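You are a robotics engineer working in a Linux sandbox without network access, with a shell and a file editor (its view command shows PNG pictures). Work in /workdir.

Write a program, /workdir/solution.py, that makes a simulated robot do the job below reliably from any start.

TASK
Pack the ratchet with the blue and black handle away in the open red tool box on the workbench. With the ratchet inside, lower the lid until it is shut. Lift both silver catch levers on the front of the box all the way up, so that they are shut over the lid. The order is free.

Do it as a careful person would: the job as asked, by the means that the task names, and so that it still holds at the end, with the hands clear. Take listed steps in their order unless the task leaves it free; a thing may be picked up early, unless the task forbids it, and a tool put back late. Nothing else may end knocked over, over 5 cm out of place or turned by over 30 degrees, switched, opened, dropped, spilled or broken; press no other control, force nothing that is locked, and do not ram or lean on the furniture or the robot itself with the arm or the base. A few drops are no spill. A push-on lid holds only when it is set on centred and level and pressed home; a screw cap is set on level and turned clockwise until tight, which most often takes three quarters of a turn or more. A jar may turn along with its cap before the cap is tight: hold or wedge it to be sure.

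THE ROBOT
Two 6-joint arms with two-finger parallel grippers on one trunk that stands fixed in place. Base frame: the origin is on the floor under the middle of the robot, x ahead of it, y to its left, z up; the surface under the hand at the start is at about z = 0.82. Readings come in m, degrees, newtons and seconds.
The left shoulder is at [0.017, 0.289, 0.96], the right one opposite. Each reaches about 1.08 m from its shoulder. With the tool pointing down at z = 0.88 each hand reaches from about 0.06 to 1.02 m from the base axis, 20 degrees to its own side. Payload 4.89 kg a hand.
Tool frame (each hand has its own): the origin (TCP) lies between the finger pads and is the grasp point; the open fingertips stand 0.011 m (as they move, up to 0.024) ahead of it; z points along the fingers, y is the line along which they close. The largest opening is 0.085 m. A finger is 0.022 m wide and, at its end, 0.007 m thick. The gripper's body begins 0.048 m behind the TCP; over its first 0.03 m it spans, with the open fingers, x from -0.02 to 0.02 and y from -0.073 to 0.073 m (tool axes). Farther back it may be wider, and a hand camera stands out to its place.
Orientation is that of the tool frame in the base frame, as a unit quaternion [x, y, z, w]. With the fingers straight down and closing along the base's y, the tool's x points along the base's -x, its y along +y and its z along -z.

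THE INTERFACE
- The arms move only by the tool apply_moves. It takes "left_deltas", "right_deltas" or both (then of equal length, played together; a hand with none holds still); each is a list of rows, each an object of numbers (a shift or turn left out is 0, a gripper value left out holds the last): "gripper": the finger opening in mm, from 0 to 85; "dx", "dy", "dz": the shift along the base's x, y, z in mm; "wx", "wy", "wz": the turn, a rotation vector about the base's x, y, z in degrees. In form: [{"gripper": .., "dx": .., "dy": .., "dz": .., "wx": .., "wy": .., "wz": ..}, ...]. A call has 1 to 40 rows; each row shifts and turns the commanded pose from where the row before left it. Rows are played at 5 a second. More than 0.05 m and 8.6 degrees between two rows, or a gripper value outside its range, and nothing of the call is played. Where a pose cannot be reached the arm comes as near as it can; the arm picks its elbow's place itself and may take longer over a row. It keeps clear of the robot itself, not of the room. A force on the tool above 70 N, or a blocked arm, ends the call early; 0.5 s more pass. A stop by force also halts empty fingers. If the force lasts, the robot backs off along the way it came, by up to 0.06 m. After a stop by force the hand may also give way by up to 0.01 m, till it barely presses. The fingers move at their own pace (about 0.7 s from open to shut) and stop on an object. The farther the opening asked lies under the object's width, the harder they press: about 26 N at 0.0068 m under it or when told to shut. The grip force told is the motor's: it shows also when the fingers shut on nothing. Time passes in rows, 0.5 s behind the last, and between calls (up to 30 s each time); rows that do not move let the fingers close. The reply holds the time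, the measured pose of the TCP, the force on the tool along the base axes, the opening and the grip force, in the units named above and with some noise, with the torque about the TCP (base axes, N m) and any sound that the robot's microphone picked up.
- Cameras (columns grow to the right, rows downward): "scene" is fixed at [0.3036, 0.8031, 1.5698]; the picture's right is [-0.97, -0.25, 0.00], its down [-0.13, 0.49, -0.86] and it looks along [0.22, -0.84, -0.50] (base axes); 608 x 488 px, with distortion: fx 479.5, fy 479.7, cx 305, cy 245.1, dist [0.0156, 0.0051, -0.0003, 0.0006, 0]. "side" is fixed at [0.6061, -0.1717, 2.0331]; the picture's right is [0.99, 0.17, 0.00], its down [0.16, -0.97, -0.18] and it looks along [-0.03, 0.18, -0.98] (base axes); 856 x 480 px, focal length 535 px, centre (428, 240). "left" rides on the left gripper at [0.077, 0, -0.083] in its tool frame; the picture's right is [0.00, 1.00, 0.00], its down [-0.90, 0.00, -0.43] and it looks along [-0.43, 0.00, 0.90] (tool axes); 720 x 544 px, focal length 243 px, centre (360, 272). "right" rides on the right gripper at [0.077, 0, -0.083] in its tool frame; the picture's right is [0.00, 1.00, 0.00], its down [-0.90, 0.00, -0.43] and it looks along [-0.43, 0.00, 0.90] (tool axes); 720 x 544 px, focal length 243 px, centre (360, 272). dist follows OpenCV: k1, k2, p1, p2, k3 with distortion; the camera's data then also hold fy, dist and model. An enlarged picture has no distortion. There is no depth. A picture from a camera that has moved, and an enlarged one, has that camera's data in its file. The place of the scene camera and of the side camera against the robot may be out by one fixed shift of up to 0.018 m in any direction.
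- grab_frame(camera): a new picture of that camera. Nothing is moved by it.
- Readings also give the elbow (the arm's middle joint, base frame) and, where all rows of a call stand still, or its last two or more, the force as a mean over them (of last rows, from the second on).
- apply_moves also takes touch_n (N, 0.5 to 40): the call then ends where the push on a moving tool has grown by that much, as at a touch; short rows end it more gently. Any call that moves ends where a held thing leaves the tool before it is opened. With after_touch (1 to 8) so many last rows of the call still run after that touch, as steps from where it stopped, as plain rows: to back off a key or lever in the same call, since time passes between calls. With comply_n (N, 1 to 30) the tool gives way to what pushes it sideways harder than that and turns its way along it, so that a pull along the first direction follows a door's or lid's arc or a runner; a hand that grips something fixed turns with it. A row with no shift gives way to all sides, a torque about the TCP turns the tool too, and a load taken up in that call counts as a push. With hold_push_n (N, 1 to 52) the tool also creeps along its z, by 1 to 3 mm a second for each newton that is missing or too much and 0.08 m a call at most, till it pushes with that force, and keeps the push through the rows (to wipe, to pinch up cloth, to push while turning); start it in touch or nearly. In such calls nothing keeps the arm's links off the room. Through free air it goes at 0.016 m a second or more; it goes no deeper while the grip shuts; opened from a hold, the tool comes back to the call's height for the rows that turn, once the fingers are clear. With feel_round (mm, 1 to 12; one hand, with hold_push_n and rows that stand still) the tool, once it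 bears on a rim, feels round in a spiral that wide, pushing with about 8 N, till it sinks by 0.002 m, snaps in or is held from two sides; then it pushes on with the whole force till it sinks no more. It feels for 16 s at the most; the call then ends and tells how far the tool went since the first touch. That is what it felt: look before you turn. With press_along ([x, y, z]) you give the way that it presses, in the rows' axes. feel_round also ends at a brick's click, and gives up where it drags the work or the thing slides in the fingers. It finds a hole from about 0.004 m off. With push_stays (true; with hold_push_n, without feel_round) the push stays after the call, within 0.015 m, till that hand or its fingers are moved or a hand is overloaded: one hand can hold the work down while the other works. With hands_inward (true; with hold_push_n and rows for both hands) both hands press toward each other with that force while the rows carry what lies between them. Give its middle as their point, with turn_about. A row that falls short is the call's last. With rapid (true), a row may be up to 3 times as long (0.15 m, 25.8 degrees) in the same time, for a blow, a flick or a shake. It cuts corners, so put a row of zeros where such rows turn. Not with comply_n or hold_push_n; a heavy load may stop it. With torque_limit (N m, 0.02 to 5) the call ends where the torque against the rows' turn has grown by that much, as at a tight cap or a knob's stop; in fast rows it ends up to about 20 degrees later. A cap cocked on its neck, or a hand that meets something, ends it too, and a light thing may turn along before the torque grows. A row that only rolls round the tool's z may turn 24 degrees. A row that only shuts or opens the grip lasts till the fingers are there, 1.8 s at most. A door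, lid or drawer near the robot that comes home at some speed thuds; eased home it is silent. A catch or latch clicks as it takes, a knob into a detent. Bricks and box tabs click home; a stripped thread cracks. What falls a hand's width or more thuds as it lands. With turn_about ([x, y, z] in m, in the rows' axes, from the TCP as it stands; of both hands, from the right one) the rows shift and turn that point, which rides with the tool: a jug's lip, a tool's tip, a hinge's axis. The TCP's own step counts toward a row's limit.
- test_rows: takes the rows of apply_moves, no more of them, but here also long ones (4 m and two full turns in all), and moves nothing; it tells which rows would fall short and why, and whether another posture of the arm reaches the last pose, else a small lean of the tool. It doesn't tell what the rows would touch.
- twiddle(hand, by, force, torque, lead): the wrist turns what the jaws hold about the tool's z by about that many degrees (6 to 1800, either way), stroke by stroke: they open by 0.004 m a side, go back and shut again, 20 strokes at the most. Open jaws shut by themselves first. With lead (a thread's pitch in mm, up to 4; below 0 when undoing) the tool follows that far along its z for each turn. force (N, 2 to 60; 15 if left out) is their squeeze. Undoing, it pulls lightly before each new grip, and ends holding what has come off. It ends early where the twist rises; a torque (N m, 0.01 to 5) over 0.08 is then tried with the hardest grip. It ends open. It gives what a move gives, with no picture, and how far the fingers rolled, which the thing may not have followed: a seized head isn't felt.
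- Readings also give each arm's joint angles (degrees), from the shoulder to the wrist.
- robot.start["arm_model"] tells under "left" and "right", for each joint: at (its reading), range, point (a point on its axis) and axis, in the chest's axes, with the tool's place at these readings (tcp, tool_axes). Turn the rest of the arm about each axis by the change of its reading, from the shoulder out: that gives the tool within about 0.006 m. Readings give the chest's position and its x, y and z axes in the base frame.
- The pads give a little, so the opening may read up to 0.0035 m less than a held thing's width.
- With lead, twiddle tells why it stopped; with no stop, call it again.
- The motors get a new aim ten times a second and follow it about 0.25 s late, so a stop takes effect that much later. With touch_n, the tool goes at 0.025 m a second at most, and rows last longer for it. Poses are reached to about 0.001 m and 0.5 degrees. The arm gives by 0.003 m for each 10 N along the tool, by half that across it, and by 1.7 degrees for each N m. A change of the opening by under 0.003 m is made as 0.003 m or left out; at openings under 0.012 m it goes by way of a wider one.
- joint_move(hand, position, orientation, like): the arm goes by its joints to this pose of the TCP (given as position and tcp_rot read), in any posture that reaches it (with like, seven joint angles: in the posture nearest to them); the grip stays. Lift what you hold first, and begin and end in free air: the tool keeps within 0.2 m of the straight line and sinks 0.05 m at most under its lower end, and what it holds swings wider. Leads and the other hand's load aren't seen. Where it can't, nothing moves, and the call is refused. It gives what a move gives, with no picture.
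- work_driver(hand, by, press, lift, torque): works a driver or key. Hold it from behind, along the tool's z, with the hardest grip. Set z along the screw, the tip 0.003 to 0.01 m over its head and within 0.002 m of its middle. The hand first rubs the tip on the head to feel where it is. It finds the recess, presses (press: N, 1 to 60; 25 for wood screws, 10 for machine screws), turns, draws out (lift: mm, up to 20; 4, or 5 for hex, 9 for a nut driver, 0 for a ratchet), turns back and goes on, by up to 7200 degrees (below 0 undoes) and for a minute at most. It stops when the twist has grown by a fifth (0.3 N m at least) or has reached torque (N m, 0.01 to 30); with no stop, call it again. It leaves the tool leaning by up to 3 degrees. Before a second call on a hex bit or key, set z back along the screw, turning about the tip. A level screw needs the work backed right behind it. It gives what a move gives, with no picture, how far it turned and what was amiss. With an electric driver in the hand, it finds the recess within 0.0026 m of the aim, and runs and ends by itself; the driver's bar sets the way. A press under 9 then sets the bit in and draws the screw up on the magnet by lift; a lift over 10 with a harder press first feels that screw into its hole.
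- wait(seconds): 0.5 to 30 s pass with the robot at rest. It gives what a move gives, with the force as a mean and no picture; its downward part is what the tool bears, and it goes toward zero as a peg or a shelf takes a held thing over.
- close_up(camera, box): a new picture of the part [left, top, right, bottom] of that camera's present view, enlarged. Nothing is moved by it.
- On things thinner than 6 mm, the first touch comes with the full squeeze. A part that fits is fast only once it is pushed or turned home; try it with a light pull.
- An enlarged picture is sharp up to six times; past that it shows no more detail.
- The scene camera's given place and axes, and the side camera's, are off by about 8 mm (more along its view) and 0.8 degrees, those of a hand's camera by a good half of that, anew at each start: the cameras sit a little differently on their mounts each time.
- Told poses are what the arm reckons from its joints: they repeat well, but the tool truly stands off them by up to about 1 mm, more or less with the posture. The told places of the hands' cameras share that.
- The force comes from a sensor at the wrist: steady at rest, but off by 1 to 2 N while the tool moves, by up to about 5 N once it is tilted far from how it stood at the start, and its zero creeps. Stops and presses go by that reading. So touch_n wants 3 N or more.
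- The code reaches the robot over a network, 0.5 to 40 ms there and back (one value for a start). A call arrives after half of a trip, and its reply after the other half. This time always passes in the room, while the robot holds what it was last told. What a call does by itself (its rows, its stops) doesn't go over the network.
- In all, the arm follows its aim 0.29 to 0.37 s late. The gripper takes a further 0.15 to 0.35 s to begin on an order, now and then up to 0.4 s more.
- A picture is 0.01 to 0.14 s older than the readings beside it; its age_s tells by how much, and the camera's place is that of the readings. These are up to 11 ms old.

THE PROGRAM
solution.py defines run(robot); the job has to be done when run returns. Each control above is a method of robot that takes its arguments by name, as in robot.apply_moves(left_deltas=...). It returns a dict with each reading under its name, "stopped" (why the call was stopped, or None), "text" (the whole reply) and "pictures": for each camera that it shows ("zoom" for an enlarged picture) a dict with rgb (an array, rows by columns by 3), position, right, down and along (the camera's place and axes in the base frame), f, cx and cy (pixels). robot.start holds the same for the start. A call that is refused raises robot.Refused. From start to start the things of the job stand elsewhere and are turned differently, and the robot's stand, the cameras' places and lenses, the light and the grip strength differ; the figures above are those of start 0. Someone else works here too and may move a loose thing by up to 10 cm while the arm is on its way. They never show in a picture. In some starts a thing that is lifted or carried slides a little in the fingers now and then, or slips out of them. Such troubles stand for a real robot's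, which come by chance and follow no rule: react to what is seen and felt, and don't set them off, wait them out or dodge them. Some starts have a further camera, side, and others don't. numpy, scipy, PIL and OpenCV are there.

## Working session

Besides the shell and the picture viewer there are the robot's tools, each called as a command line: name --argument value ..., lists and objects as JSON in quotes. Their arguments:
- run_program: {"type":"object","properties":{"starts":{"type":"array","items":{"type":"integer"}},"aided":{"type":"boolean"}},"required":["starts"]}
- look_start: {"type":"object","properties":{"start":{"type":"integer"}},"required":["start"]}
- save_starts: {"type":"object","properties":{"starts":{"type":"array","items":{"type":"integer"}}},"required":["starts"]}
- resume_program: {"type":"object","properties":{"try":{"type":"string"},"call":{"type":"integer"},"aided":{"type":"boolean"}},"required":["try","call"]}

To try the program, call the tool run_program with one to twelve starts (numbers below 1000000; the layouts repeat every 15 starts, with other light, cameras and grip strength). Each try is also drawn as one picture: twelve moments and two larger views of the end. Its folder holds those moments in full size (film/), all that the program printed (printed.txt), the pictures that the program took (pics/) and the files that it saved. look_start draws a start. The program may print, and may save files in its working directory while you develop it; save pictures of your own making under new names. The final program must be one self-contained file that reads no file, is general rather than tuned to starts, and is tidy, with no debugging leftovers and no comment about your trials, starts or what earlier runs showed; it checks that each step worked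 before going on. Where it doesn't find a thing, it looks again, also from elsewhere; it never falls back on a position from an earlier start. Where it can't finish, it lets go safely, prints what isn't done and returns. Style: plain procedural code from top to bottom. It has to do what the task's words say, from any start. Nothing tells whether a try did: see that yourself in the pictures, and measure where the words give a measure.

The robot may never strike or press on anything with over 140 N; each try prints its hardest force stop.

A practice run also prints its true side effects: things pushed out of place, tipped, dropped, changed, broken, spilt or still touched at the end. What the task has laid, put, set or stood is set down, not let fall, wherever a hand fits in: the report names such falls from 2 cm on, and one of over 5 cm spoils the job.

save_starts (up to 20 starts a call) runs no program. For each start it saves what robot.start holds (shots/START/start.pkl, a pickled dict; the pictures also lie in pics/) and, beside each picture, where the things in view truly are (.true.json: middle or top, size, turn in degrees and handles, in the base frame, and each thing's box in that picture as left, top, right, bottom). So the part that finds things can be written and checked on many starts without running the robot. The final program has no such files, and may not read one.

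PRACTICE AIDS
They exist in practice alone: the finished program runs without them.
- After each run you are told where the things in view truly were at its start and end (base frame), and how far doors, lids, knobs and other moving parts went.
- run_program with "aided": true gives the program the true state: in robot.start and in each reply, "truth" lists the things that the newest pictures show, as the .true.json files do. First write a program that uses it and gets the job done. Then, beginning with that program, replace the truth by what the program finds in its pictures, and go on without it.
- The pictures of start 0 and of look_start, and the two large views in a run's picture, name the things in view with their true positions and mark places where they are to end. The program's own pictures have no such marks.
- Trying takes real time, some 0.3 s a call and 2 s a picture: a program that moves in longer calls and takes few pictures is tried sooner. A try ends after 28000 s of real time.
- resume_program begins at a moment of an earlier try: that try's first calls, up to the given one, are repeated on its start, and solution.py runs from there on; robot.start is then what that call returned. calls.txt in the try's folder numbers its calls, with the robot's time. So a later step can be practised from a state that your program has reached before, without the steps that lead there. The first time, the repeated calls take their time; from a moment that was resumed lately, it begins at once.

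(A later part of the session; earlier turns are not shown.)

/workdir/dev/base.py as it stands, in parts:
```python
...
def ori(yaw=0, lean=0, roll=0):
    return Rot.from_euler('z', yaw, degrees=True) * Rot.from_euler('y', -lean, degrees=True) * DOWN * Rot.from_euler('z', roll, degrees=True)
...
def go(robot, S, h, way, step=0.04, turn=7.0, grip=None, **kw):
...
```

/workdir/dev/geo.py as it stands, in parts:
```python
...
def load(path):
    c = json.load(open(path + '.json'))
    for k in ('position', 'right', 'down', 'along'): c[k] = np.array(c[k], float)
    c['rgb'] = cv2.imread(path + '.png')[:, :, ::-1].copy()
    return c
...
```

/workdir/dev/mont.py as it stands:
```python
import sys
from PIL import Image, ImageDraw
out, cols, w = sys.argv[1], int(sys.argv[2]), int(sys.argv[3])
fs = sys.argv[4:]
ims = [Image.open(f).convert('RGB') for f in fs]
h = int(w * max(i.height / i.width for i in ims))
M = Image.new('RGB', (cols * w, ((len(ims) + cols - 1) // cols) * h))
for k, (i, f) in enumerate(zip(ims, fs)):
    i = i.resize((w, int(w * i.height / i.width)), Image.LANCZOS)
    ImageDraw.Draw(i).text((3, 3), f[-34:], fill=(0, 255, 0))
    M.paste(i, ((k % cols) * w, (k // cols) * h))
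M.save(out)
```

run_program --starts '[0,2]' --aided true

```text
start 0: the program ran to its end; ended at 104 s after 76 calls; force stops 0; side effects: ratchet was dropped, not set down; ratchet was let fall 5 cm into its place; picture: runs/006_start0/film.png
truly, at the start (base frame, m): ratchet middle [0.35, -0.161, 0.836], turned 106.0 degrees; tool box top [0.68, 0.08, 0.822], turned 90.0 degrees; tool box lid middle [0.851, 0.08, 1.037], turned to 105.0 degrees (shut 0.0, open 105.0); left tool box catch middle [0.553, 0.2, 0.902], turned to 100.0 degrees (shut 0.0, open 100.0); right tool box catch middle [0.553, -0.04, 0.902], turned to 100.0 degrees (shut 0.0, open 100.0)
truly, at the end (base frame, m): ratchet middle [0.56, -0.267, 0.836], turned 125.0 degrees; tool box top [0.68, 0.08, 0.822], turned 90.0 degrees; tool box lid middle [0.851, 0.08, 1.037], turned to 105.0 degrees (shut 0.0, open 105.0); left tool box catch middle [0.553, 0.2, 0.902], turned to 100.0 degrees (shut 0.0, open 100.0); right tool box catch middle [0.553, -0.04, 0.902], turned to 100.0 degrees (shut 0.0, open 100.0); yellow flange bolt middle [0.6, -0.25, 0.84], turned -16.0 degrees; yellow flange bolt middle [0.612, -0.285, 0.84], turned 21.0 degrees; yellow flange bolt middle [0.612, -0.215, 0.84], turned -53.0 degrees; yellow flange bolt middle [0.6, -0.18, 0.84], turned -90.0 degrees; sponge middle [0.562, -0.421, 0.836]; nut middle [0.715, -0.305, 0.838], turned -80.0 degrees; nut middle [0.71, -0.35, 0.838], turned -50.0 degrees; steel parts dish middle [0.735, -0.33, 0.841], turned -85.0 degrees; nut middle [0.747, -0.33, 0.838], turned -20.0 degrees; washer middle [0.763, -0.302, 0.835], turned -90.0 degrees; washer middle [0.761, -0.36, 0.835], turned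 -90.0 degrees
truly, parts that move: tool box lid turns from 0 (shut) to 105 (open) degrees: 105 at the start, 105 to 105 on the way, 105 at the end; left tool box catch turns from 0 (shut) to 100 (open) degrees: 100 at the start, 100 to 100 on the way, 100 at the end; right tool box catch turns from 0 (shut) to 100 (open) degrees: 100 at the start, 100 to 100 on the way, 100 at the end
0.1, 0.0, 0.5] open 0.0499 t 48.1
== s 0.012 0.0168 25.6 [-0.4, -1.0, 0.8]
left at [ 0.4405 -0.2534  0.8765] err [-0.1 -0.9 -0. ] 0.12 F [0.1, 0.0, -2.5] open 0.0168 t 52.5
   F [ 0.17 -0.11 -3.04] M [ 0.02 -0.02 -0.02] com -0.001 [0.453, -0.259, 0.864] 92 0.0168
stopped stopped in row 4 (left hand): the held thing left the tool; 
left at [ 0.4397 -0.2525  1.    ] err [-0.9  0.  -6.5] 0.12 F [0.2, 0.2, -0.2] open 0.0 t 55.2
    [0.504, -0.26, 0.836] 91 0.0
left at [ 0.4409 -0.2527  0.8765] err [ 0.3 -0.2 -0. ] 0.12 F [0.0, 0.0, 0.5] open 0.0 t 60.2
left at [ 0.4411 -0.2527  0.8468] err [ 0.5 -0.2  0.3] 0.12 F [0.2, -0.1, 0.3] open 0.0 t 62.0
left at [ 0.4412 -0.2523  0.9467] err [0.6 0.2 0.2] 0.12 F [0.2, 0.0, -0.2] open 0.0496 t 64.8
left at [ 0.4881 -0.2351  0.8667] err [ 0.4 -0.3  0.2] 0.17 F [0.1, 0.1, 0.6] open 0.0496 t 66.3
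left at [ 0.4878 -0.235   0.8464] err [ 0.1 -0.2 -0.1] 0.17 F [0.1, -0.1, 0.6] open 0.0496 t 67.7
== s 0.03 0.0125 26.1 [1.5, 1.1, 1.0]
left at [ 0.4873 -0.2348  0.8759] err [-0.4  0.  -0.6] 0.17 F [-0.1, 0.2, -2.6] open 0.0125 t 72.0
   F [-0.05  0.25 -3.07] M [-0.07 -0.02 -0.04] com 0.023 [0.499, -0.263, 0.865] 100 0.0125
left at [ 0.4876 -0.2351  1.0058] err [-0.1 -0.3 -0.7] 0.17 F [0.1, 0.0, -2.5] open 0.0125 t 75.0
    [0.499, -0.262, 0.994] 99 0.0125
left at [ 0.4876 -0.2347  0.8764] err [-0.1  0.1 -0.1] 0.13 F [0.1, 0.1, -2.2] open 0.0125 t 79.9
left at [ 0.4877 -0.2346  0.8469] err [0.  0.2 0.4] 0.17 F [-0.3, 0.5, 0.4] open 0.0125 t 81.7
left at [ 0.4879 -0.2351  0.9458] err [ 0.2 -0.3 -0.7] 0.21 F [-0.2, 0.5, -0.1] open 0.0496 t 84.6
left at [ 0.5068 -0.2697  0.8665] err [ 0.2 -0.4  0. ] 0.13 F [0.0, 0.4, 0.5] open 0.0496 t 85.8
left at [ 0.5067 -0.2696  0.8462] err [ 0.1 -0.3 -0.3] 0.13 F [0.1, 0.2, 0.5] open 0.0496 t 87.2
== s -0.01 0.0176 26.2 [0.7, 0.1, 0.8]
left at [ 0.5069 -0.2696  0.8763] err [ 0.3 -0.3 -0.2] 0.17 F [-0.3, 0.2, -2.0] open 0.0176 t 91.6
   F [-0.21  0.1  -2.51] M [-0.09 -0.1  -0.03] com 0.052 [0.497, -0.264, 0.865] 92 0.0176
stopped stopped in row 4 (left hand): the held thing left the tool; 
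left at [ 0.5065 -0.2696  1.0042] err [-0.1 -0.3 -2.3] 0.05 F [0.1, 0.2, 0.1] open 0.0 t 94.5
    [0.546, -0.276, 0.836] 0 0.0
left at [ 0.5066 -0.2687  0.8767] err [0.  0.6 0.2] 0.13 F [-0.2, 0.6, 0.8] open 0.0 t 99.4
left at [ 0.5064 -0.2688  0.8469] err [-0.2  0.5  0.4] 0.05 F [-0.2, 0.5, 0.6] open 0.0 t 101.2
left at [ 0.5062 -0.2691  0.9468] err [-0.4  0.2  0.3] 0.13 F [0.2, 0.5, -0.4] open 0.0499 t 104.3

start 2: the program ran to its end; ended at 105 s after 76 calls; force stops 0; side effects: none; picture: runs/006_start2/film.png
truly, at the start (base frame, m): ratchet middle [0.334, -0.082, 0.836], turned 39.0 degrees; tool box top [0.73, 0.13, 0.822], turned 90.0 degrees; tool box lid middle [0.901, 0.13, 1.037], turned to 105.0 degrees (shut 0.0, open 105.0); left tool box catch middle [0.603, 0.25, 0.902], turned to 100.0 degrees (shut 0.0, open 100.0); right tool box catch middle [0.603, 0.01, 0.902], turned to 100.0 degrees (shut 0.0, open 100.0)
truly, at the end (base frame, m): ratchet middle [0.332, -0.088, 0.836], turned 39.0 degrees; tool box top [0.73, 0.13, 0.822], turned 90.0 degrees; tool box lid middle [0.901, 0.13, 1.037], turned to 105.0 degrees (shut 0.0, open 105.0); left tool box catch middle [0.603, 0.25, 0.902], turned to 100.0 degrees (shut 0.0, open 100.0); right tool box catch middle [0.603, 0.01, 0.902], turned to 100.0 degrees (shut 0.0, open 100.0); yellow flange bolt middle [0.65, -0.13, 0.84], turned -90.0 degrees; yellow flange bolt middle [0.65, -0.2, 0.84], turned -16.0 degrees; yellow flange bolt middle [0.662, -0.165, 0.84], turned -53.0 degrees; yellow flange bolt middle [0.662, -0.235, 0.84], turned 21.0 degrees; 13 mm spanner middle [0.42, -0.45, 0.824], turned 0.0 degrees; sponge middle [0.61, -0.37, 0.836]
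truly, parts that move: tool box lid turns from 0 (shut) to 105 (open) degrees: 105 at the start, 105 to 105 on the way, 105 at the end; left tool box catch turns from 0 (shut) to 100 (open) degrees: 100 at the start, 100 to 100 on the way, 100 at the end; right tool box catch turns from 0 (shut) to 100 (open) degrees: 100 at the start, 100 to 100 on the way, 100 at the end
0.2, 0.7, 1.3] open 0.0499 t 46.4
left at [ 0.3428 -0.0763  0.8466] err [-0.5  0.1  0.1] 0.16 F [-0.1, 0.2, 0.8] open 0.0499 t 47.9
== s 0.012 0.0164 44.9 [0.2, 1.1, 2.1]
left at [ 0.3429 -0.0769  0.8761] err [-0.4 -0.5 -0.4] 0.16 F [-0.6, 0.6, -1.2] open 0.0164 t 52.2
   F [-0.51  0.78 -1.59] M [-0.14 -0.02 -0.01] com 0.046 [0.332, -0.086, 0.866] 0 0.0164
left at [ 0.3429 -0.0766  1.0065] err [-0.4 -0.2  0. ] 0.16 F [-0.2, 0.4, -2.0] open 0.0164 t 55.2
    [0.332, -0.086, 0.996] 0 0.0164
left at [ 0.3429 -0.0767  0.8759] err [-0.4 -0.3 -0.6] 0.16 F [-0.2, 0.6, -1.0] open 0.0164 t 60.2
left at [ 0.3432 -0.0768  0.8467] err [-0.1 -0.4  0.2] 0.26 F [-0.2, 0.5, -1.4] open 0.0164 t 62.0
left at [ 0.3431 -0.0769  0.946 ] err [-0.2 -0.5 -0.5] 0.11 F [-0.4, 0.0, 0.0] open 0.0505 t 64.9
left at [ 0.3554 -0.0672  0.8663] err [ 0.1 -0.1 -0.2] 0.26 F [0.2, 0.3, 0.9] open 0.0505 t 66.2
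left at [ 0.3553 -0.0674  0.8465] err [-0.  -0.3  0. ] 0.26 F [-0.4, 0.8, 0.5] open 0.0505 t 67.6
== s 0.03 0.0155 44.6 [-0.6, 0.8, 0.1]
left at [ 0.3552 -0.0669  0.8764] err [-0.1  0.2 -0.1] 0.26 F [0.3, 0.9, -2.3] open 0.0155 t 72.2
   F [ 0.53  0.28 -2.57] M [-0.07  0.09  0.  ] com 0.044 [0.332, -0.086, 0.866] 0 0.0155
left at [ 0.3549 -0.0673  1.0066] err [-0.4 -0.2  0.1] 0.26 F [0.2, -0.4, -1.9] open 0.0155 t 75.2
    [0.332, -0.087, 0.996] 0 0.0155
left at [ 0.3553 -0.0674  0.8758] err [-0.  -0.3 -0.7] 0.26 F [-0.5, 0.4, -1.5] open 0.0155 t 80.1
left at [ 0.3553 -0.0677  0.8466] err [-0.  -0.6  0.1] 0.26 F [-0.3, -0.3, -0.8] open 0.0155 t 82.0
left at [ 0.3552 -0.0676  0.9457] err [-0.1 -0.5 -0.8] 0.11 F [-0.9, 0.3, 0.7] open 0.0508 t 84.8
left at [ 0.3239 -0.0934  0.8662] err [-0.3 -0.1 -0.3] 0.23 F [-0.4, -0.4, 0.5] open 0.0508 t 86.3
left at [ 0.3241 -0.0932  0.8459] err [-0.1  0.1 -0.6] 0.16 F [-0.1, 0.2, 0.6] open 0.0508 t 87.7
== s -0.01 0.0229 44.6 [-0.2, 0.1, 0.7]
left at [ 0.324  -0.0935  0.8765] err [-0.2 -0.2 -0. ] 0.16 F [-0.2, 0.5, -1.9] open 0.0229 t 92.1
   F [-0.05  0.28 -2.48] M [-0.1   0.05 -0.02] com 0.041 [0.332, -0.087, 0.866] 0 0.0229
left at [ 0.324  -0.0929  1.0059] err [-0.2  0.4 -0.6] 0.16 F [0.0, -0.1, -2.7] open 0.0229 t 95.1
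    [0.332, -0.087, 0.996] 0 0.0229
left at [ 0.3243 -0.0938  0.8759] err [ 0.1 -0.5 -0.6] 0.16 F [0.0, 0.4, -1.5] open 0.0229 t 100.0
left at [ 0.3239 -0.094   0.8472] err [-0.3 -0.7  0.7] 0.74 F [-1.7, -0.2, 1.6] open 0.0229 t 101.9
left at [ 0.3239 -0.0934  0.9463] err [-0.3 -0.1 -0.2] 0.3 F [-0.2, 0.2, 0.2] open 0.0499 t 104.5
```

```bash
cd /workdir; for d in runs/00[67]_*; do echo $d; grep -v '^left at' $d/printed.txt | cut -c1-200; done
```

```text
runs/006_start0
right at [ 0.2502 -0.5997  1.2505] err [0.2 0.3 0.5] 0.29 F [0.3, 0.1, -0.1] open 0.0851 t 3.5
== s -0.01 0.0227 25.6 [-1.4, 0.2, 0.5]
   F [-0.09  0.07 -3.04] M [-0.08 -0.05 -0.02] com 0.03 [0.35, -0.16, 0.864] 14 0.0227
    [0.35, -0.16, 0.994] 14 0.0227
== s -0.03 0.0275 25.4 [-0.2, -0.4, 0.5]
   F [-0.04  0.62 -2.62] M [-0.06  0.03 -0.05] com 0.019 [0.351, -0.161, 0.857] 13 0.0275
    [0.359, -0.189, 0.954] 76 0.028
stopped stopped in row 4 (left hand): the held thing left the tool; 
stopped stopped in row 2 (left hand): the force on the tool changed 
== s 0.012 0.0168 25.6 [-0.4, -1.0, 0.8]
   F [ 0.17 -0.11 -3.04] M [ 0.02 -0.02 -0.02] com -0.001 [0.453, -0.259, 0.864] 92 0.0168
stopped stopped in row 4 (left hand): the held thing left the tool; 
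    [0.504, -0.26, 0.836] 91 0.0
== s 0.03 0.0125 26.1 [1.5, 1.1, 1.0]
   F [-0.05  0.25 -3.07] M [-0.07 -0.02 -0.04] com 0.023 [0.499, -0.263, 0.865] 100 0.0125
    [0.499, -0.262, 0.994] 99 0.0125
== s -0.01 0.0176 26.2 [0.7, 0.1, 0.8]
   F [-0.21  0.1  -2.51] M [-0.09 -0.1  -0.03] com 0.052 [0.497, -0.264, 0.865] 92 0.0176
stopped stopped in row 4 (left hand): the held thing left the tool; 
    [0.546, -0.276, 0.836] 0 0.0
runs/006_start2
right at [ 0.25   -0.5999  1.2502] err [0.  0.1 0.2] 0.34 F [0.5, 0.5, -0.1] open 0.0853 t 3.8
== s -0.01 0.0229 45.0 [-1.0, 0.1, 0.5]
   F [ 0.42 -0.41 -2.07] M [ 0.03  0.09 -0.04] com 0.025 [0.334, -0.082, 0.866] 0 0.0229
    [0.334, -0.082, 0.996] 3 0.0229
== s -0.03 0.0279 44.9 [-0.3, 0.1, 0.6]
   F [-0.14 -0.89 -0.73] M [ 0.04  0.03 -0.01] com -0.003 [0.334, -0.083, 0.857] 13 0.0276
    [0.328, -0.088, 0.967] 42 0.0279
== s 0.012 0.0164 44.9 [0.2, 1.1, 2.1]
   F [-0.51  0.78 -1.59] M [-0.14 -0.02 -0.01] com 0.046 [0.332, -0.086, 0.866] 0 0.0164
    [0.332, -0.086, 0.996] 0 0.0164
== s 0.03 0.0155 44.6 [-0.6, 0.8, 0.1]
   F [ 0.53  0.28 -2.57] M [-0.07  0.09  0.  ] com 0.044 [0.332, -0.086, 0.866] 0 0.0155
    [0.332, -0.087, 0.996] 0 0.0155
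== s -0.01 0.0229 44.6 [-0.2, 0.1, 0.7]
   F [-0.05  0.28 -2.48] M [-0.1   0.05 -0.02] com 0.041 [0.332, -0.087, 0.866] 0 0.0229
    [0.332, -0.087, 0.996] 0 0.0229
```

```bash
cd /workdir; cat dev/base.py > solution.py; cat >> solution.py <<'EOF'
def truth(r):
    return {t['name']: t for t in r['truth']}
def run(robot):
    S = dict(r=robot.start)
    T = truth(robot.start)
    go(robot, S, 'right', [((0.25, -0.6, 1.25), ori(-30))])
    t = T['ratchet']
    for s in (0.028, 0.036, 0.02, 0.028):
        c = np.array(t['centre']); a = np.radians(t['yaw']); d = np.array([np.cos(a), np.sin(a), 0])
        y = (t['yaw'] + 40 + 90) % 180 - 90 - 40
        R = ori(y)
        g = c + s * d; g[2] = 0.8465
        go(robot, S, 'left', [(g + [0, 0, .1], R), (g + [0, 0, .02], R)], grip=50)
        go(robot, S, 'left', [(g, R)], touch_n=6)
        r = robot.apply_moves(left_deltas=[dict(gripper=0)]*2); print('== s', s, r['left_opening'], r['left_gripper_force'], t['centre'], t['yaw'], t['tilt'])
        go(robot, S, 'left', [(g + [0, 0, .17], R)], step=0.02)
        u = truth(robot.grab_frame(camera='left'))['ratchet']; print('   ', u['centre'], u['yaw'], u['tilt'], u['foot_top_z'], S['r']['left_opening'])
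        go(robot, S, 'left', [(g + [0.05, 0.15, .17], ori(y + 40)), (g + [0, 0, .17], R)], step=0.025)
        u = truth(robot.grab_frame(camera='left')).get('ratchet', t); print('   ', u['centre'], u['yaw'], u['tilt'], u['foot_top_z'], S['r']['left_opening'])
        go(robot, S, 'left', [(g + [0, 0, .04], R)])
        go(robot, S, 'left', [(g, R)], touch_n=6)
        S['r'] = robot.apply_moves(left_deltas=[dict(gripper=50)]*2)
        go(robot, S, 'left', [(g + [0, 0, .15], R)])
        t = truth(robot.grab_frame(camera='left')).get('ratchet', t)
EOF
```

```text
(no output)
```

run_program --starts '[0,8,10]' --aided true

```text
start 0: the program ran to its end; ended at 73 s after 49 calls; force stops 0; side effects: ratchet was let fall 3 cm into its place; picture: runs/007_start0/film.png
truly, at the start (base frame, m): ratchet middle [0.35, -0.161, 0.836], turned 106.0 degrees; tool box top [0.68, 0.08, 0.822], turned 90.0 degrees; tool box lid middle [0.851, 0.08, 1.037], turned to 105.0 degrees (shut 0.0, open 105.0); left tool box catch middle [0.553, 0.2, 0.902], turned to 100.0 degrees (shut 0.0, open 100.0); right tool box catch middle [0.553, -0.04, 0.902], turned to 100.0 degrees (shut 0.0, open 100.0)
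truly, at the end (base frame, m): ratchet middle [0.294, -0.108, 0.836], turned 98.0 degrees; tool box top [0.68, 0.08, 0.822], turned 90.0 degrees; tool box lid middle [0.851, 0.08, 1.037], turned to 105.0 degrees (shut 0.0, open 105.0); left tool box catch middle [0.553, 0.2, 0.902], turned to 100.0 degrees (shut 0.0, open 100.0); right tool box catch middle [0.553, -0.04, 0.902], turned to 100.0 degrees (shut 0.0, open 100.0); yellow flange bolt middle [0.6, -0.18, 0.84], turned -90.0 degrees; yellow flange bolt middle [0.612, -0.215, 0.84], turned -53.0 degrees; yellow flange bolt middle [0.6, -0.25, 0.84], turned -16.0 degrees; yellow flange bolt middle [0.612, -0.285, 0.84], turned 21.0 degrees; red tool box middle [0.68, 0.08, 0.885], turned 90.0 degrees
truly, parts that move: tool box lid turns from 0 (shut) to 105 (open) degrees: 105 at the start, 105 to 105 on the way, 105 at the end; left tool box catch turns from 0 (shut) to 100 (open) degrees: 100 at the start, 100 to 100 on the way, 100 at the end; right tool box catch turns from 0 (shut) to 100 (open) degrees: 100 at the start, 100 to 100 on the way, 100 at the end
0.1262  1.0168] err [-1.   0.2  0.3] 0.44 F [0.2, 0.2, -0.4] open 0.0 t 29.7
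    [0.296, -0.089, 0.836] 102.0 0 [0.82, 0.852] 0.0
left at [ 0.3388 -0.1265  1.0165] err [-1.3 -0.1  0. ] 0.49 F [-0.2, 0.5, 0.0] open 0.0 t 33.2
    [0.296, -0.089, 0.836] 102.0 0 [0.82, 0.852] 0.0
left at [ 0.3391 -0.1265  0.8867] err [-1.  -0.1  0.2] 0.42 F [0.0, -0.1, 0.5] open 0.0 t 34.6
left at [ 0.3389 -0.1264  0.8462] err [-1.2 -0.  -0.3] 0.49 F [0.0, 0.0, 0.4] open 0.0 t 36.8
left at [ 0.3387 -0.1259  0.9965] err [-1.4  0.5  0. ] 0.49 F [0.3, -0.5, 0.0] open 0.0504 t 39.9
left at [ 0.281  -0.072   0.8664] err [-1.6  0.  -0.1] 0.56 F [-0.2, -0.1, 0.2] open 0.0504 t 41.5
left at [ 0.281  -0.0721  0.8464] err [-1.6 -0.1 -0.1] 0.56 F [0.0, -0.2, 0.4] open 0.0504 t 42.9
== s 0.02 0.0163 25.7 [0.284, -0.092, 0.836] 94.0 0
stopped stopped in row 8 (left hand): the held thing left the tool; 
left at [ 0.2804 -0.0714  0.9891] err [ -2.2   0.6 -27.4] 0.52 F [-0.2, -0.2, 0.1] open 0.0 t 46.8
    [0.288, -0.097, 0.836] 97.0 0 [0.82, 0.852] 0.0
left at [ 0.283  -0.0725  1.0163] err [ 0.4 -0.5 -0.2] 0.39 F [-0.1, 0.2, 0.0] open 0.0 t 50.2
    [0.288, -0.097, 0.836] 97.0 0 [0.82, 0.852] 0.0
left at [ 0.283  -0.0717  0.8866] err [0.4 0.3 0.1] 0.41 F [0.2, -0.4, 0.7] open 0.0 t 51.6
stopped stopped in row 1 (left hand): the force on the tool changed 
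left at [ 0.2832 -0.0719  0.8601] err [ 0.6  0.1 13.6] 0.41 F [0.0, -0.5, 1.9] open 0.0 t 53.6
left at [ 0.2827 -0.0725  0.997 ] err [ 0.1 -0.5  0.5] 0.39 F [-0.1, -0.1, -0.2] open 0.0504 t 56.9
left at [ 0.285  -0.07    0.8672] err [-0.1 -0.8  0.7] 0.41 F [0.4, 0.1, 0.4] open 0.0504 t 58.3
left at [ 0.2848 -0.0698  0.8469] err [-0.3 -0.6  0.4] 0.32 F [0.1, 0.0, 0.4] open 0.0504 t 59.7
== s 0.028 0.016 26.3 [0.288, -0.097, 0.836] 96.0 0
stopped stopped in row 6 (left hand): the held thing left the tool; 
left at [ 0.2851 -0.0699  0.9417] err [  0.   -0.7 -74.8] 0.26 F [0.1, -0.1, -0.2] open 0.0 t 63.0
    [0.294, -0.108, 0.836] 98.0 0 [0.82, 0.852] 0.0
left at [ 0.2845 -0.0698  1.0165] err [-0.6 -0.6  0. ] 0.08 F [0.1, 0.4, 0.1] open 0.0 t 66.7
    [0.294, -0.108, 0.836] 98.0 0 [0.82, 0.852] 0.0
left at [ 0.2845 -0.069   0.8859] err [-0.6  0.2 -0.6] 0.2 F [0.3, 0.3, 0.3] open 0.0 t 68.1
stopped stopped in row 1 (left hand): the force on the tool changed 
left at [ 0.2848 -0.0694  0.8598] err [-0.3 -0.2 13.3] 0.2 F [0.1, 0.6, 1.2] open 0.0 t 70.1
left at [ 0.2854 -0.0684  0.9969] err [0.3 0.8 0.4] 0.34 F [-0.2, 0.1, -0.4] open 0.0504 t 73.3

start 8: the program ran to its end; ended at 75 s after 49 calls; force stops 0; side effects: none; picture: runs/007_start8/film.png
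truly, at the start (base frame, m): ratchet middle [0.458, -0.239, 0.836], turned 18.0 degrees; tool box top [0.73, 0.08, 0.822], turned 90.0 degrees; tool box lid middle [0.901, 0.08, 1.037], turned to 105.0 degrees (shut 0.0, open 105.0); left tool box catch middle [0.603, 0.2, 0.902], turned to 100.0 degrees (shut 0.0, open 100.0); right tool box catch middle [0.603, -0.04, 0.902], turned to 100.0 degrees (shut 0.0, open 100.0)
truly, at the end (base frame, m): ratchet middle [0.457, -0.241, 0.836], turned 20.0 degrees; tool box top [0.73, 0.08, 0.822], turned 90.0 degrees; tool box lid middle [0.901, 0.08, 1.037], turned to 105.0 degrees (shut 0.0, open 105.0); left tool box catch middle [0.603, 0.2, 0.902], turned to 100.0 degrees (shut 0.0, open 100.0); right tool box catch middle [0.603, -0.04, 0.902], turned to 100.0 degrees (shut 0.0, open 100.0); yellow flange bolt middle [0.65, -0.25, 0.84], turned -16.0 degrees; yellow flange bolt middle [0.65, -0.18, 0.84], turned -90.0 degrees; yellow flange bolt middle [0.662, -0.215, 0.84], turned -53.0 degrees; yellow flange bolt middle [0.662, -0.285, 0.84], turned 21.0 degrees; sponge middle [0.61, -0.42, 0.836]; 13 mm spanner middle [0.42, -0.5, 0.824], turned 0.0 degrees; nut middle [0.765, -0.305, 0.838], turned -80.0 degrees; nut middle [0.76, -0.35, 0.838], turned -50.0 degrees; steel parts dish middle [0.785, -0.33, 0.841], turned -85.0 degrees; nut middle [0.797, -0.33, 0.838], turned -20.0 degrees; washer middle [0.813, -0.302, 0.835], turned -90.0 degrees
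truly, parts that move: tool box lid turns from 0 (shut) to 105 (open) degrees: 105 at the start, 105 to 105 on the way, 105 at the end; left tool box catch turns from 0 (shut) to 100 (open) degrees: 100 at the start, 100 to 100 on the way, 100 at the end; right tool box catch turns from 0 (shut) to 100 (open) degrees: 100 at the start, 100 to 100 on the way, 100 at the end
, 0.6, 0.7] open 0.0496 t 26.3
== s 0.036 0.0152 43.0 [0.458, -0.24, 0.836] 18.0 0
stopped stopped in row 8 (left hand): the held thing left the tool; 
left at [ 0.4927 -0.2293  0.9896] err [  0.5  -0.4 -26.9] 0.19 F [-0.3, 0.1, 0.0] open 0.0 t 30.1
    [0.457, -0.241, 0.836] 19.0 0 [0.82, 0.852] 0.0
left at [ 0.4923 -0.2288  1.0164] err [ 0.1  0.1 -0.1] 0.31 F [0.0, 0.5, -0.1] open 0.0 t 33.6
    [0.457, -0.241, 0.836] 19.0 0 [0.82, 0.852] 0.0
left at [ 0.4928 -0.2289  0.8865] err [ 0.6 -0.  -0. ] 0.13 F [-0.4, 0.3, 0.0] open 0.0 t 35.1
stopped stopped in row 1 (left hand): the force on the tool changed 
left at [ 0.4933 -0.229   0.8599] err [ 1.1 -0.1 13.4] 0.13 F [0.0, 0.9, 1.3] open 0.0 t 37.2
left at [ 0.4914 -0.229   0.9965] err [-0.8 -0.1  0. ] 0.13 F [0.0, 0.0, -0.1] open 0.0504 t 40.5
left at [ 0.4755 -0.2343  0.8662] err [-0.4  0.2 -0.3] 0.16 F [0.0, 0.2, 0.5] open 0.0504 t 42.0
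left at [ 0.4756 -0.2343  0.8468] err [-0.3  0.2  0.3] 0.16 F [0.1, 0.3, 0.7] open 0.0504 t 43.4
== s 0.02 0.0164 42.5 [0.457, -0.241, 0.836] 19.0 0
left at [ 0.4751 -0.2339  1.0159] err [-0.8  0.6 -0.6] 0.16 F [0.4, 0.3, -2.2] open 0.0164 t 47.5
    [0.457, -0.241, 1.006] 19.0 0 [0.989, 1.022] 0.0164
left at [ 0.4755 -0.234   1.0162] err [-0.4  0.5 -0.3] 0.34 F [0.2, 0.8, -2.6] open 0.0164 t 51.0
    [0.457, -0.241, 1.006] 19.0 0 [0.989, 1.023] 0.0164
left at [ 0.4755 -0.2348  0.886 ] err [-0.4 -0.3 -0.5] 0.32 F [0.0, 0.3, -2.1] open 0.0164 t 52.5
left at [ 0.4757 -0.2346  0.8473] err [-0.2 -0.1  0.8] 0.36 F [-0.1, 0.8, -1.4] open 0.0164 t 54.8
left at [ 0.4756 -0.2346  0.9968] err [-0.3 -0.1  0.3] 0.36 F [0.0, 0.3, -0.2] open 0.0504 t 57.8
left at [ 0.4843 -0.2311  0.8661] err [-0.   0.3 -0.4] 0.3 F [-0.4, 0.4, 0.5] open 0.0504 t 59.3
left at [ 0.4842 -0.2317  0.8467] err [-0.1 -0.3  0.2] 0.3 F [0.0, 0.2, 0.1] open 0.0504 t 60.8
== s 0.028 0.0156 42.6 [0.458, -0.241, 0.836] 20.0 0
left at [ 0.4837 -0.2315  1.0165] err [-0.6 -0.1  0. ] 0.3 F [0.2, 0.3, -2.6] open 0.0156 t 64.8
    [0.457, -0.241, 1.006] 20.0 0 [0.99, 1.022] 0.0156
left at [ 0.4834 -0.2312  1.0167] err [-0.9  0.2  0.2] 0.26 F [-0.2, 0.1, -2.3] open 0.0156 t 68.3
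    [0.457, -0.241, 1.006] 20.0 0 [0.99, 1.023] 0.0156
left at [ 0.4836 -0.2313  0.8862] err [-0.7  0.1 -0.3] 0.17 F [0.1, 0.1, -2.6] open 0.0156 t 69.8
left at [ 0.4838 -0.2316  0.8466] err [-0.5 -0.2  0.1] 0.17 F [0.0, 0.3, -1.8] open 0.0156 t 72.1
left at [ 0.4837 -0.2314  0.9968] err [-0.6  0.   0.3] 0.17 F [0.3, 0.3, -0.2] open 0.0496 t 75.2

start 10: the program ran to its end; ended at 73 s after 49 calls; force stops 2, the hardest at 104 N; side effects: ratchet on the floor; ratchet was let fall 4 cm into its place; picture: runs/007_start10/film.png
truly, at the start (base frame, m): ratchet middle [0.295, -0.075, 0.836], turned 132.0 degrees; tool box top [0.68, 0.08, 0.822], turned 90.0 degrees; tool box lid middle [0.851, 0.08, 1.037], turned to 105.0 degrees (shut 0.0, open 105.0); left tool box catch middle [0.553, 0.2, 0.902], turned to 100.0 degrees (shut 0.0, open 100.0); right tool box catch middle [0.553, -0.04, 0.902], turned to 100.0 degrees (shut 0.0, open 100.0)
truly, at the end (base frame, m): ratchet middle [0.238, -0.118, 0.015], turned -103.0 degrees; tool box top [0.68, 0.08, 0.822], turned 90.0 degrees; tool box lid middle [0.851, 0.08, 1.037], turned to 105.0 degrees (shut 0.0, open 105.0); left tool box catch middle [0.553, 0.2, 0.902], turned to 100.0 degrees (shut 0.0, open 100.0); right tool box catch middle [0.553, -0.04, 0.902], turned to 100.0 degrees (shut 0.0, open 100.0); yellow flange bolt middle [0.6, -0.18, 0.84], turned -90.0 degrees; yellow flange bolt middle [0.612, -0.215, 0.84], turned -53.0 degrees; yellow flange bolt middle [0.6, -0.25, 0.84], turned -16.0 degrees; yellow flange bolt middle [0.612, -0.285, 0.84], turned 21.0 degrees
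truly, parts that move: tool box lid turns from 0 (shut) to 105 (open) degrees: 105 at the start, 105 to 105 on the way, 105 at the end; left tool box catch turns from 0 (shut) to 100 (open) degrees: 100 at the start, 100 to 100 on the way, 100 at the end; right tool box catch turns from 0 (shut) to 100 (open) degrees: 100 at the start, 100 to 100 on the way, 100 at the end
 open 0.0 t 32.2
    [0.238, -0.118, 0.015] -103.0 91 [-0.003, 0.034] 0.0
left at [ 0.2525 -0.1058  0.8439] err [ 22.6  47.3 -42.6] 26.4 F [-0.4, 1.9, 8.4] open 0.0 t 33.7
stopped stopped in row 1 (left hand): the force on the tool changed 
left at [ 0.2525 -0.1059  0.8439] err [22.6 47.2 -2.6] 26.4 F [0.5, 0.5, 1.7] open 0.0 t 34.7
left at [ 0.2396 -0.133   0.9318] err [  9.7  20.1 -64.7] 11.06 F [0.1, 1.1, 0.4] open 0.0504 t 38.0
stopped stopped in row 4 (left hand): the force on the tool passed i
left at [ 0.243  -0.1178  0.8408] err [  9.5  19.7 -25.7] 11.06 F [-0.8, 1.8, 3.2] open 0.0508 t 39.5
left at [ 0.2338 -0.1375  0.8467] err [ 0.3 -0.   0.2] 0.35 F [0.4, 1.0, -0.1] open 0.0504 t 41.0
== s 0.02 0.0 22.4 [0.238, -0.118, 0.015] -103.0 91
left at [ 0.2337 -0.1372  0.926 ] err [  0.2   0.3 -90.5] 0.33 F [-0.4, 0.4, -0.8] open 0.0 t 44.5
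    [0.238, -0.118, 0.015] -103.0 91 [-0.003, 0.034] 0.0
left at [ 0.2337 -0.1375  0.9252] err [  0.2  -0.  -91.3] 0.35 F [-0.2, 0.7, 0.5] open 0.0 t 48.0
    [0.238, -0.118, 0.015] -103.0 91 [-0.003, 0.034] 0.0
stopped stopped in row 4 (left hand): the force on the tool passed i
left at [ 0.2351 -0.1389  0.8439] err [  1.6  -1.4 -42.6] 0.34 F [0.0, 0.7, 1.3] open 0.0 t 49.5
stopped stopped in row 1 (left hand): the force on the tool changed 
left at [ 0.2353 -0.139   0.8437] err [ 1.8 -1.5 -2.8] 0.12 F [-0.5, 0.8, 1.3] open 0.0 t 50.1
left at [ 0.2341 -0.1381  0.9255] err [  0.6  -0.6 -71. ] 0.12 F [-0.6, 1.0, 0.1] open 0.0504 t 53.0
left at [ 0.2367 -0.1482  0.8068] err [  5.   -2.9 -59.7] 1.92 F [6.0, -0.5, 25.2] open 0.0668 t 54.5
stopped stopped in row 1 (left hand): the force on the tool changed 
left at [ 0.2381 -0.1487  0.8081] err [  6.4  -3.4 -38.4] 3.79 F [3.4, 1.2, 9.2] open 0.0584 t 55.6
== s 0.028 0.0556 7.9 [0.238, -0.118, 0.015] -103.0 91
stopped stopped in row 3 (left hand): the held thing left the tool; 
left at [ 0.2345 -0.1474  0.8514] err [   2.8   -2.1 -165.1] 2.02 F [-0.3, 0.8, -0.1] open 0.0018 t 62.6
    [0.238, -0.118, 0.015] -103.0 91 [-0.003, 0.034] 0.0018
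left at [ 0.251  -0.0879  1.0167] err [19.3 57.4  0.2] 15.43 F [0.4, 1.1, 0.2] open 0.0 t 66.4
    [0.238, -0.118, 0.015] -103.0 91 [-0.003, 0.034] 0.0
left at [ 0.2512 -0.0875  0.8864] err [19.5 57.8 -0.1] 15.43 F [0.7, 0.5, 0.3] open 0.0 t 67.8
left at [ 0.2512 -0.0874  0.8465] err [19.5 57.9  0. ] 15.43 F [0.1, 0.5, 0.6] open 0.0 t 70.1
left at [ 0.251  -0.0872  0.9971] err [19.3 58.1  0.6] 15.43 F [-0.3, 1.7, 0.5] open 0.0504 t 73.2
```

```bash
cd /workdir; for d in runs/007_*; do echo $d; grep -v '^left at' $d/printed.txt | cut -c1-200; done
```

```text
runs/007_start0
right at [ 0.25   -0.5994  1.2505] err [0.  0.6 0.5] 0.26 F [0.5, 0.2, -0.2] open 0.0851 t 3.5
== s 0.028 0.0157 25.5 [0.35, -0.161, 0.836] 106.0 0
    [0.35, -0.161, 1.006] 106.0 0 [0.989, 1.023] 0.0157
    [0.35, -0.161, 1.006] 106.0 1 [0.989, 1.024] 0.0157
stopped stopped in row 1 (left hand): the force on the tool changed 
== s 0.036 0.0 21.1 [0.35, -0.161, 0.836] 106.0 0
    [0.296, -0.089, 0.836] 102.0 0 [0.82, 0.852] 0.0
    [0.296, -0.089, 0.836] 102.0 0 [0.82, 0.852] 0.0
== s 0.02 0.0163 25.7 [0.284, -0.092, 0.836] 94.0 0
stopped stopped in row 8 (left hand): the held thing left the tool; 
    [0.288, -0.097, 0.836] 97.0 0 [0.82, 0.852] 0.0
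    [0.288, -0.097, 0.836] 97.0 0 [0.82, 0.852] 0.0
stopped stopped in row 1 (left hand): the force on the tool changed 
== s 0.028 0.016 26.3 [0.288, -0.097, 0.836] 96.0 0
stopped stopped in row 6 (left hand): the held thing left the tool; 
    [0.294, -0.108, 0.836] 98.0 0 [0.82, 0.852] 0.0
    [0.294, -0.108, 0.836] 98.0 0 [0.82, 0.852] 0.0
stopped stopped in row 1 (left hand): the force on the tool changed 
runs/007_start10
right at [ 0.2502 -0.5994  1.2503] err [0.2 0.6 0.3] 0.38 F [0.1, -0.9, 0.0] open 0.0851 t 3.4
stopped stopped in row 1 (left hand): the force on the tool changed 
== s 0.028 0.0329 26.6 [0.295, -0.075, 0.836] 132.0 0
stopped stopped in row 9 (left hand): the held thing left the tool; 
    [0.231, -0.163, 0.839] 139.0 24 [0.788, 0.89] 0.0028
    [0.238, -0.118, 0.015] -103.0 91 [-0.003, 0.034] 0.0
== s 0.036 0.0 21.7 [0.238, -0.118, 0.015] -103.0 91
    [0.238, -0.118, 0.015] -103.0 91 [-0.003, 0.034] 0.0
    [0.238, -0.118, 0.015] -103.0 91 [-0.003, 0.034] 0.0
stopped stopped in row 1 (left hand): the force on the tool changed 
stopped stopped in row 4 (left hand): the force on the tool passed i
== s 0.02 0.0 22.4 [0.238, -0.118, 0.015] -103.0 91
    [0.238, -0.118, 0.015] -103.0 91 [-0.003, 0.034] 0.0
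    [0.238, -0.118, 0.015] -103.0 91 [-0.003, 0.034] 0.0
stopped stopped in row 4 (left hand): the force on the tool passed i
stopped stopped in row 1 (left hand): the force on the tool changed 
stopped stopped in row 1 (left hand): the force on the tool changed 
== s 0.028 0.0556 7.9 [0.238, -0.118, 0.015] -103.0 91
stopped stopped in row 3 (left hand): the held thing left the tool; 
    [0.238, -0.118, 0.015] -103.0 91 [-0.003, 0.034] 0.0018
    [0.238, -0.118, 0.015] -103.0 91 [-0.003, 0.034] 0.0
runs/007_start8
right at [ 0.2496 -0.6004  1.2501] err [-0.4 -0.4  0.1] 0.27 F [0.0, 0.7, 0.1] open 0.0852 t 3.3
== s 0.028 0.0156 42.9 [0.458, -0.239, 0.836] 18.0 0
    [0.458, -0.24, 1.006] 18.0 1 [0.99, 1.023] 0.0156
    [0.458, -0.241, 1.006] 18.0 1 [0.989, 1.023] 0.0156
== s 0.036 0.0152 43.0 [0.458, -0.24, 0.836] 18.0 0
stopped stopped in row 8 (left hand): the held thing left the tool; 
    [0.457, -0.241, 0.836] 19.0 0 [0.82, 0.852] 0.0
    [0.457, -0.241, 0.836] 19.0 0 [0.82, 0.852] 0.0
stopped stopped in row 1 (left hand): the force on the tool changed 
== s 0.02 0.0164 42.5 [0.457, -0.241, 0.836] 19.0 0
    [0.457, -0.241, 1.006] 19.0 0 [0.989, 1.022] 0.0164
    [0.457, -0.241, 1.006] 19.0 0 [0.989, 1.023] 0.0164
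== s 0.028 0.0156 42.6 [0.458, -0.241, 0.836] 20.0 0
    [0.457, -0.241, 1.006] 20.0 0 [0.99, 1.022] 0.0156
    [0.457, -0.241, 1.006] 20.0 0 [0.99, 1.023] 0.0156
```

```bash
cd /workdir; python3 - <<'EOF'
import pickle, numpy as np
from scipy.spatial.transform import Rotation as Rot
for s in range(15):
    d=pickle.load(open(f'shots/{s}/start.pkl','rb')); out=[]
    for h in ('left','right'):
        p=d['pictures'][h]; R=Rot.from_quat(d[h+'_tcp_rot'])
        out.append((R.inv().apply(p['position']-d[h+'_position']).round(3).tolist(), R.inv().apply(p['along']).round(2).tolist(), p['f'], p['rgb'].shape[:2], 'dist' in p))
    if s in (0,3,7,11,14): print(s,out)
EOF
python3 dev/mont.py view/a.png 4 480 $(ls runs/007_start0/pics/0*_left.png | sed -n '2,3p') $(ls runs/007_start8/pics/0*_left.png | sed -n '2,3p') $(ls runs/006_start0/pics/0*_left.png | sed -n '2p;6p;8p') $(ls runs/006_start2/pics/0*_left.png | sed -n '6p')
```

```text
0 [([0.077, 0.001, -0.084], [-0.43, -0.0, 0.9], 243.3, (544, 720), False), ([0.077, -0.0, -0.083], [-0.43, -0.0, 0.9], 243.3, (544, 720), False)]
3 [([0.077, 0.001, -0.083], [-0.43, -0.0, 0.9], 243.3, (544, 720), False), ([0.077, 0.001, -0.083], [-0.43, 0.0, 0.9], 243.3, (544, 720), False)]
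7 [([0.076, 0.001, -0.084], [-0.43, -0.0, 0.9], 243.3, (544, 720), False), ([0.077, 0.001, -0.082], [-0.43, -0.0, 0.9], 243.3, (544, 720), False)]
11 [([0.077, 0.001, -0.083], [-0.43, 0.0, 0.9], 243.3, (544, 720), False), ([0.077, 0.001, -0.083], [-0.43, -0.0, 0.9], 243.3, (544, 720), False)]
14 [([0.077, -0.001, -0.084], [-0.43, -0.0, 0.9], 243.3, (544, 720), False), ([0.076, -0.001, -0.083], [-0.43, -0.0, 0.9], 243.3, (544, 720), False)]
```

View /workdir/view/a.png

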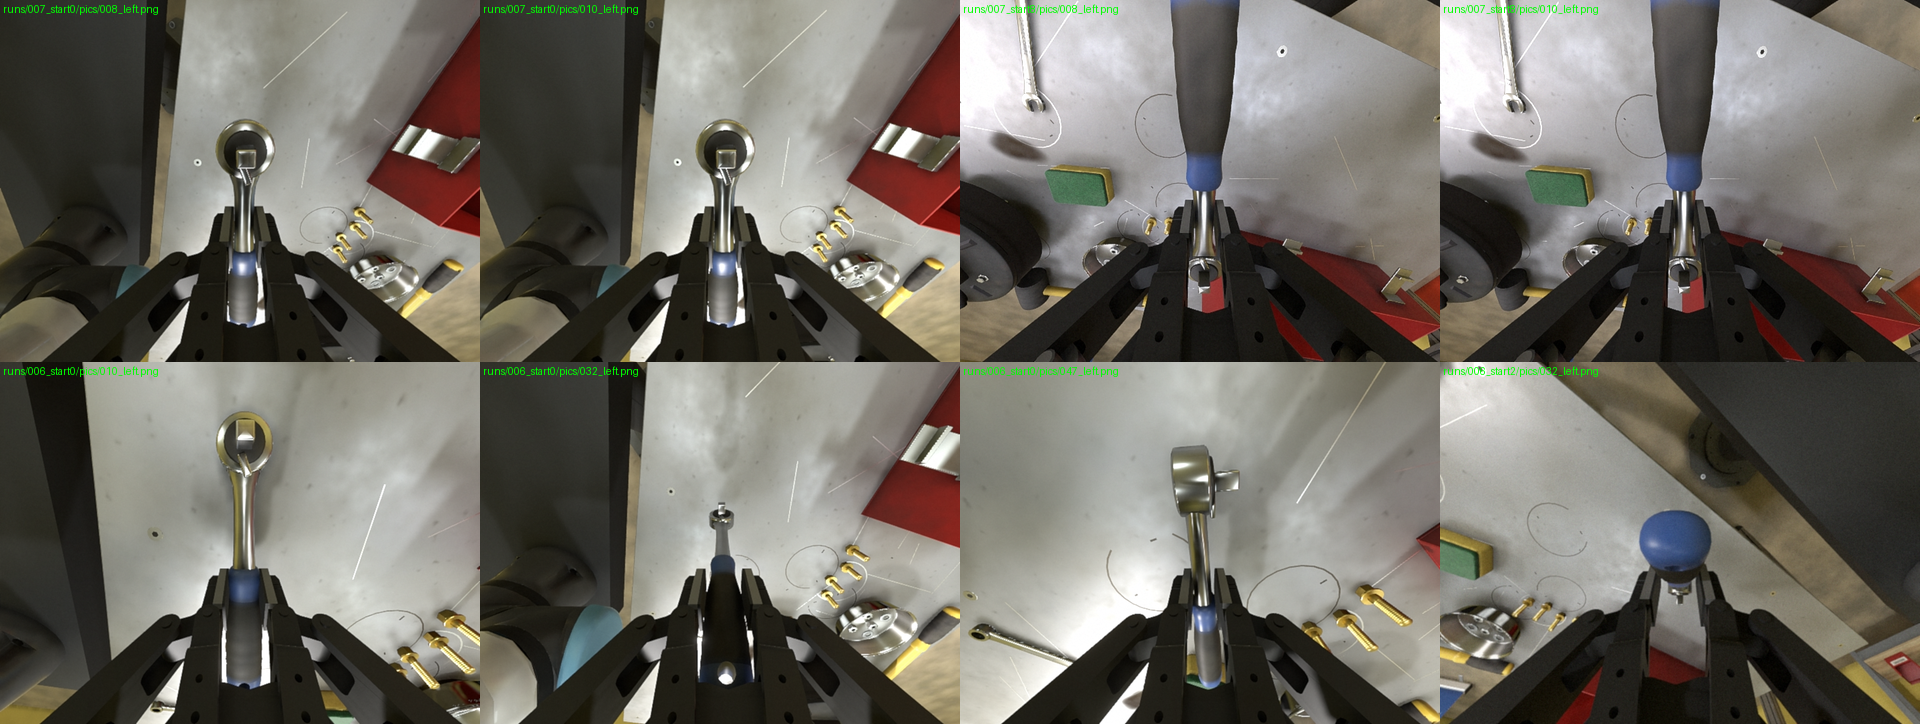

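save_starts --starts '[15,16,17,18,19,20,21,22,23,24,25,26,27,28,29,30,31,32,33,34]'

```text
shots/15: start.pkl, pics/000_scene.true.json, pics/000_right.true.json, pics/000_left.true.json, pics/000_side.true.json
shots/16: start.pkl, pics/000_scene.true.json, pics/000_right.true.json, pics/000_left.true.json, pics/000_side.true.json
shots/17: start.pkl, pics/000_scene.true.json, pics/000_right.true.json, pics/000_left.true.json, pics/000_side.true.json
shots/18: start.pkl, pics/000_scene.true.json, pics/000_right.true.json, pics/000_left.true.json, pics/000_side.true.json
shots/19: start.pkl, pics/000_scene.true.json, pics/000_right.true.json, pics/000_left.true.json, pics/000_side.true.json
shots/20: start.pkl, pics/000_scene.true.json, pics/000_right.true.json, pics/000_left.true.json, pics/000_side.true.json
shots/21: start.pkl, pics/000_scene.true.json, pics/000_right.true.json, pics/000_left.true.json, pics/000_side.true.json
shots/22: start.pkl, pics/000_scene.true.json, pics/000_right.true.json, pics/000_left.true.json, pics/000_side.true.json
shots/23: start.pkl, pics/000_scene.true.json, pics/000_right.true.json, pics/000_left.true.json, pics/000_side.true.json
shots/24: start.pkl, pics/000_scene.true.json, pics/000_right.true.json, pics/000_left.true.json, pics/000_side.true.json
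shots/25: start.pkl, pics/000_scene.true.json, pics/000_right.true.json, pics/000_left.true.json, pics/000_side.true.json
shots/26: start.pkl, pics/000_scene.true.json, pics/000_right.true.json, pics/000_left.true.json, pics/000_side.true.json
shots/27: start.pkl, pics/000_scene.true.json, pics/000_right.true.json, pics/000_left.true.json, pics/000_side.true.json
shots/28: start.pkl, pics/000_scene.true.json, pics/000_right.true.json, pics/000_left.true.json, pics/000_side.true.json
shots/29: start.pkl, pics/000_scene.true.json, pics/000_right.true.json, pics/000_left.true.json, pics/000_side.true.json
shots/30: start.pkl, pics/000_scene.true.json, pics/000_right.true.json, pics/000_left.true.json, pics/000_side.true.json
shots/31: start.pkl, pics/000_scene.true.json, pics/000_right.true.json, pics/000_left.true.json, pics/000_side.true.json
shots/32: start.pkl, pics/000_scene.true.json, pics/000_right.true.json, pics/000_left.true.json, pics/000_side.true.json
shots/33: start.pkl, pics/000_scene.true.json, pics/000_right.true.json, pics/000_left.true.json, pics/000_side.true.json
shots/34: start.pkl, pics/000_scene.true.json, pics/000_right.true.json, pics/000_left.true.json, pics/000_side.true.json
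```

save_starts --starts '[1035,1036,1037,1038,1039,1040,1041,1042,1043,1044,1045,1046,1047,1048,1049,1050,1051,1052,1053,1054]'

```text
shots/1035: start.pkl, pics/000_scene.true.json, pics/000_right.true.json, pics/000_left.true.json, pics/000_side.true.json
shots/1036: start.pkl, pics/000_scene.true.json, pics/000_right.true.json, pics/000_left.true.json, pics/000_side.true.json
shots/1037: start.pkl, pics/000_scene.true.json, pics/000_right.true.json, pics/000_left.true.json, pics/000_side.true.json
shots/1038: start.pkl, pics/000_scene.true.json, pics/000_right.true.json, pics/000_left.true.json, pics/000_side.true.json
shots/1039: start.pkl, pics/000_scene.true.json, pics/000_right.true.json, pics/000_left.true.json, pics/000_side.true.json
shots/1040: start.pkl, pics/000_scene.true.json, pics/000_right.true.json, pics/000_left.true.json, pics/000_side.true.json
shots/1041: start.pkl, pics/000_scene.true.json, pics/000_right.true.json, pics/000_left.true.json, pics/000_side.true.json
shots/1042: start.pkl, pics/000_scene.true.json, pics/000_right.true.json, pics/000_left.true.json, pics/000_side.true.json
shots/1043: start.pkl, pics/000_scene.true.json, pics/000_right.true.json, pics/000_left.true.json, pics/000_side.true.json
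shots/1044: start.pkl, pics/000_scene.true.json, pics/000_right.true.json, pics/000_left.true.json, pics/000_side.true.json
shots/1045: start.pkl, pics/000_scene.true.json, pics/000_right.true.json, pics/000_left.true.json, pics/000_side.true.json
shots/1046: start.pkl, pics/000_scene.true.json, pics/000_right.true.json, pics/000_left.true.json, pics/000_side.true.json
shots/1047: start.pkl, pics/000_scene.true.json, pics/000_right.true.json, pics/000_left.true.json, pics/000_side.true.json
shots/1048: start.pkl, pics/000_scene.true.json, pics/000_right.true.json, pics/000_left.true.json, pics/000_side.true.json
shots/1049: start.pkl, pics/000_scene.true.json, pics/000_right.true.json, pics/000_left.true.json, pics/000_side.true.json
shots/1050: start.pkl, pics/000_scene.true.json, pics/000_right.true.json, pics/000_left.true.json, pics/000_side.true.json
shots/1051: start.pkl, pics/000_scene.true.json, pics/000_right.true.json, pics/000_left.true.json, pics/000_side.true.json
shots/1052: start.pkl, pics/000_scene.true.json, pics/000_right.true.json, pics/000_left.true.json, pics/000_side.true.json
shots/1053: start.pkl, pics/000_scene.true.json, pics/000_right.true.json, pics/000_left.true.json, pics/000_side.true.json
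shots/1054: start.pkl, pics/000_scene.true.json, pics/000_right.true.json, pics/000_left.true.json, pics/000_side.true.json
```

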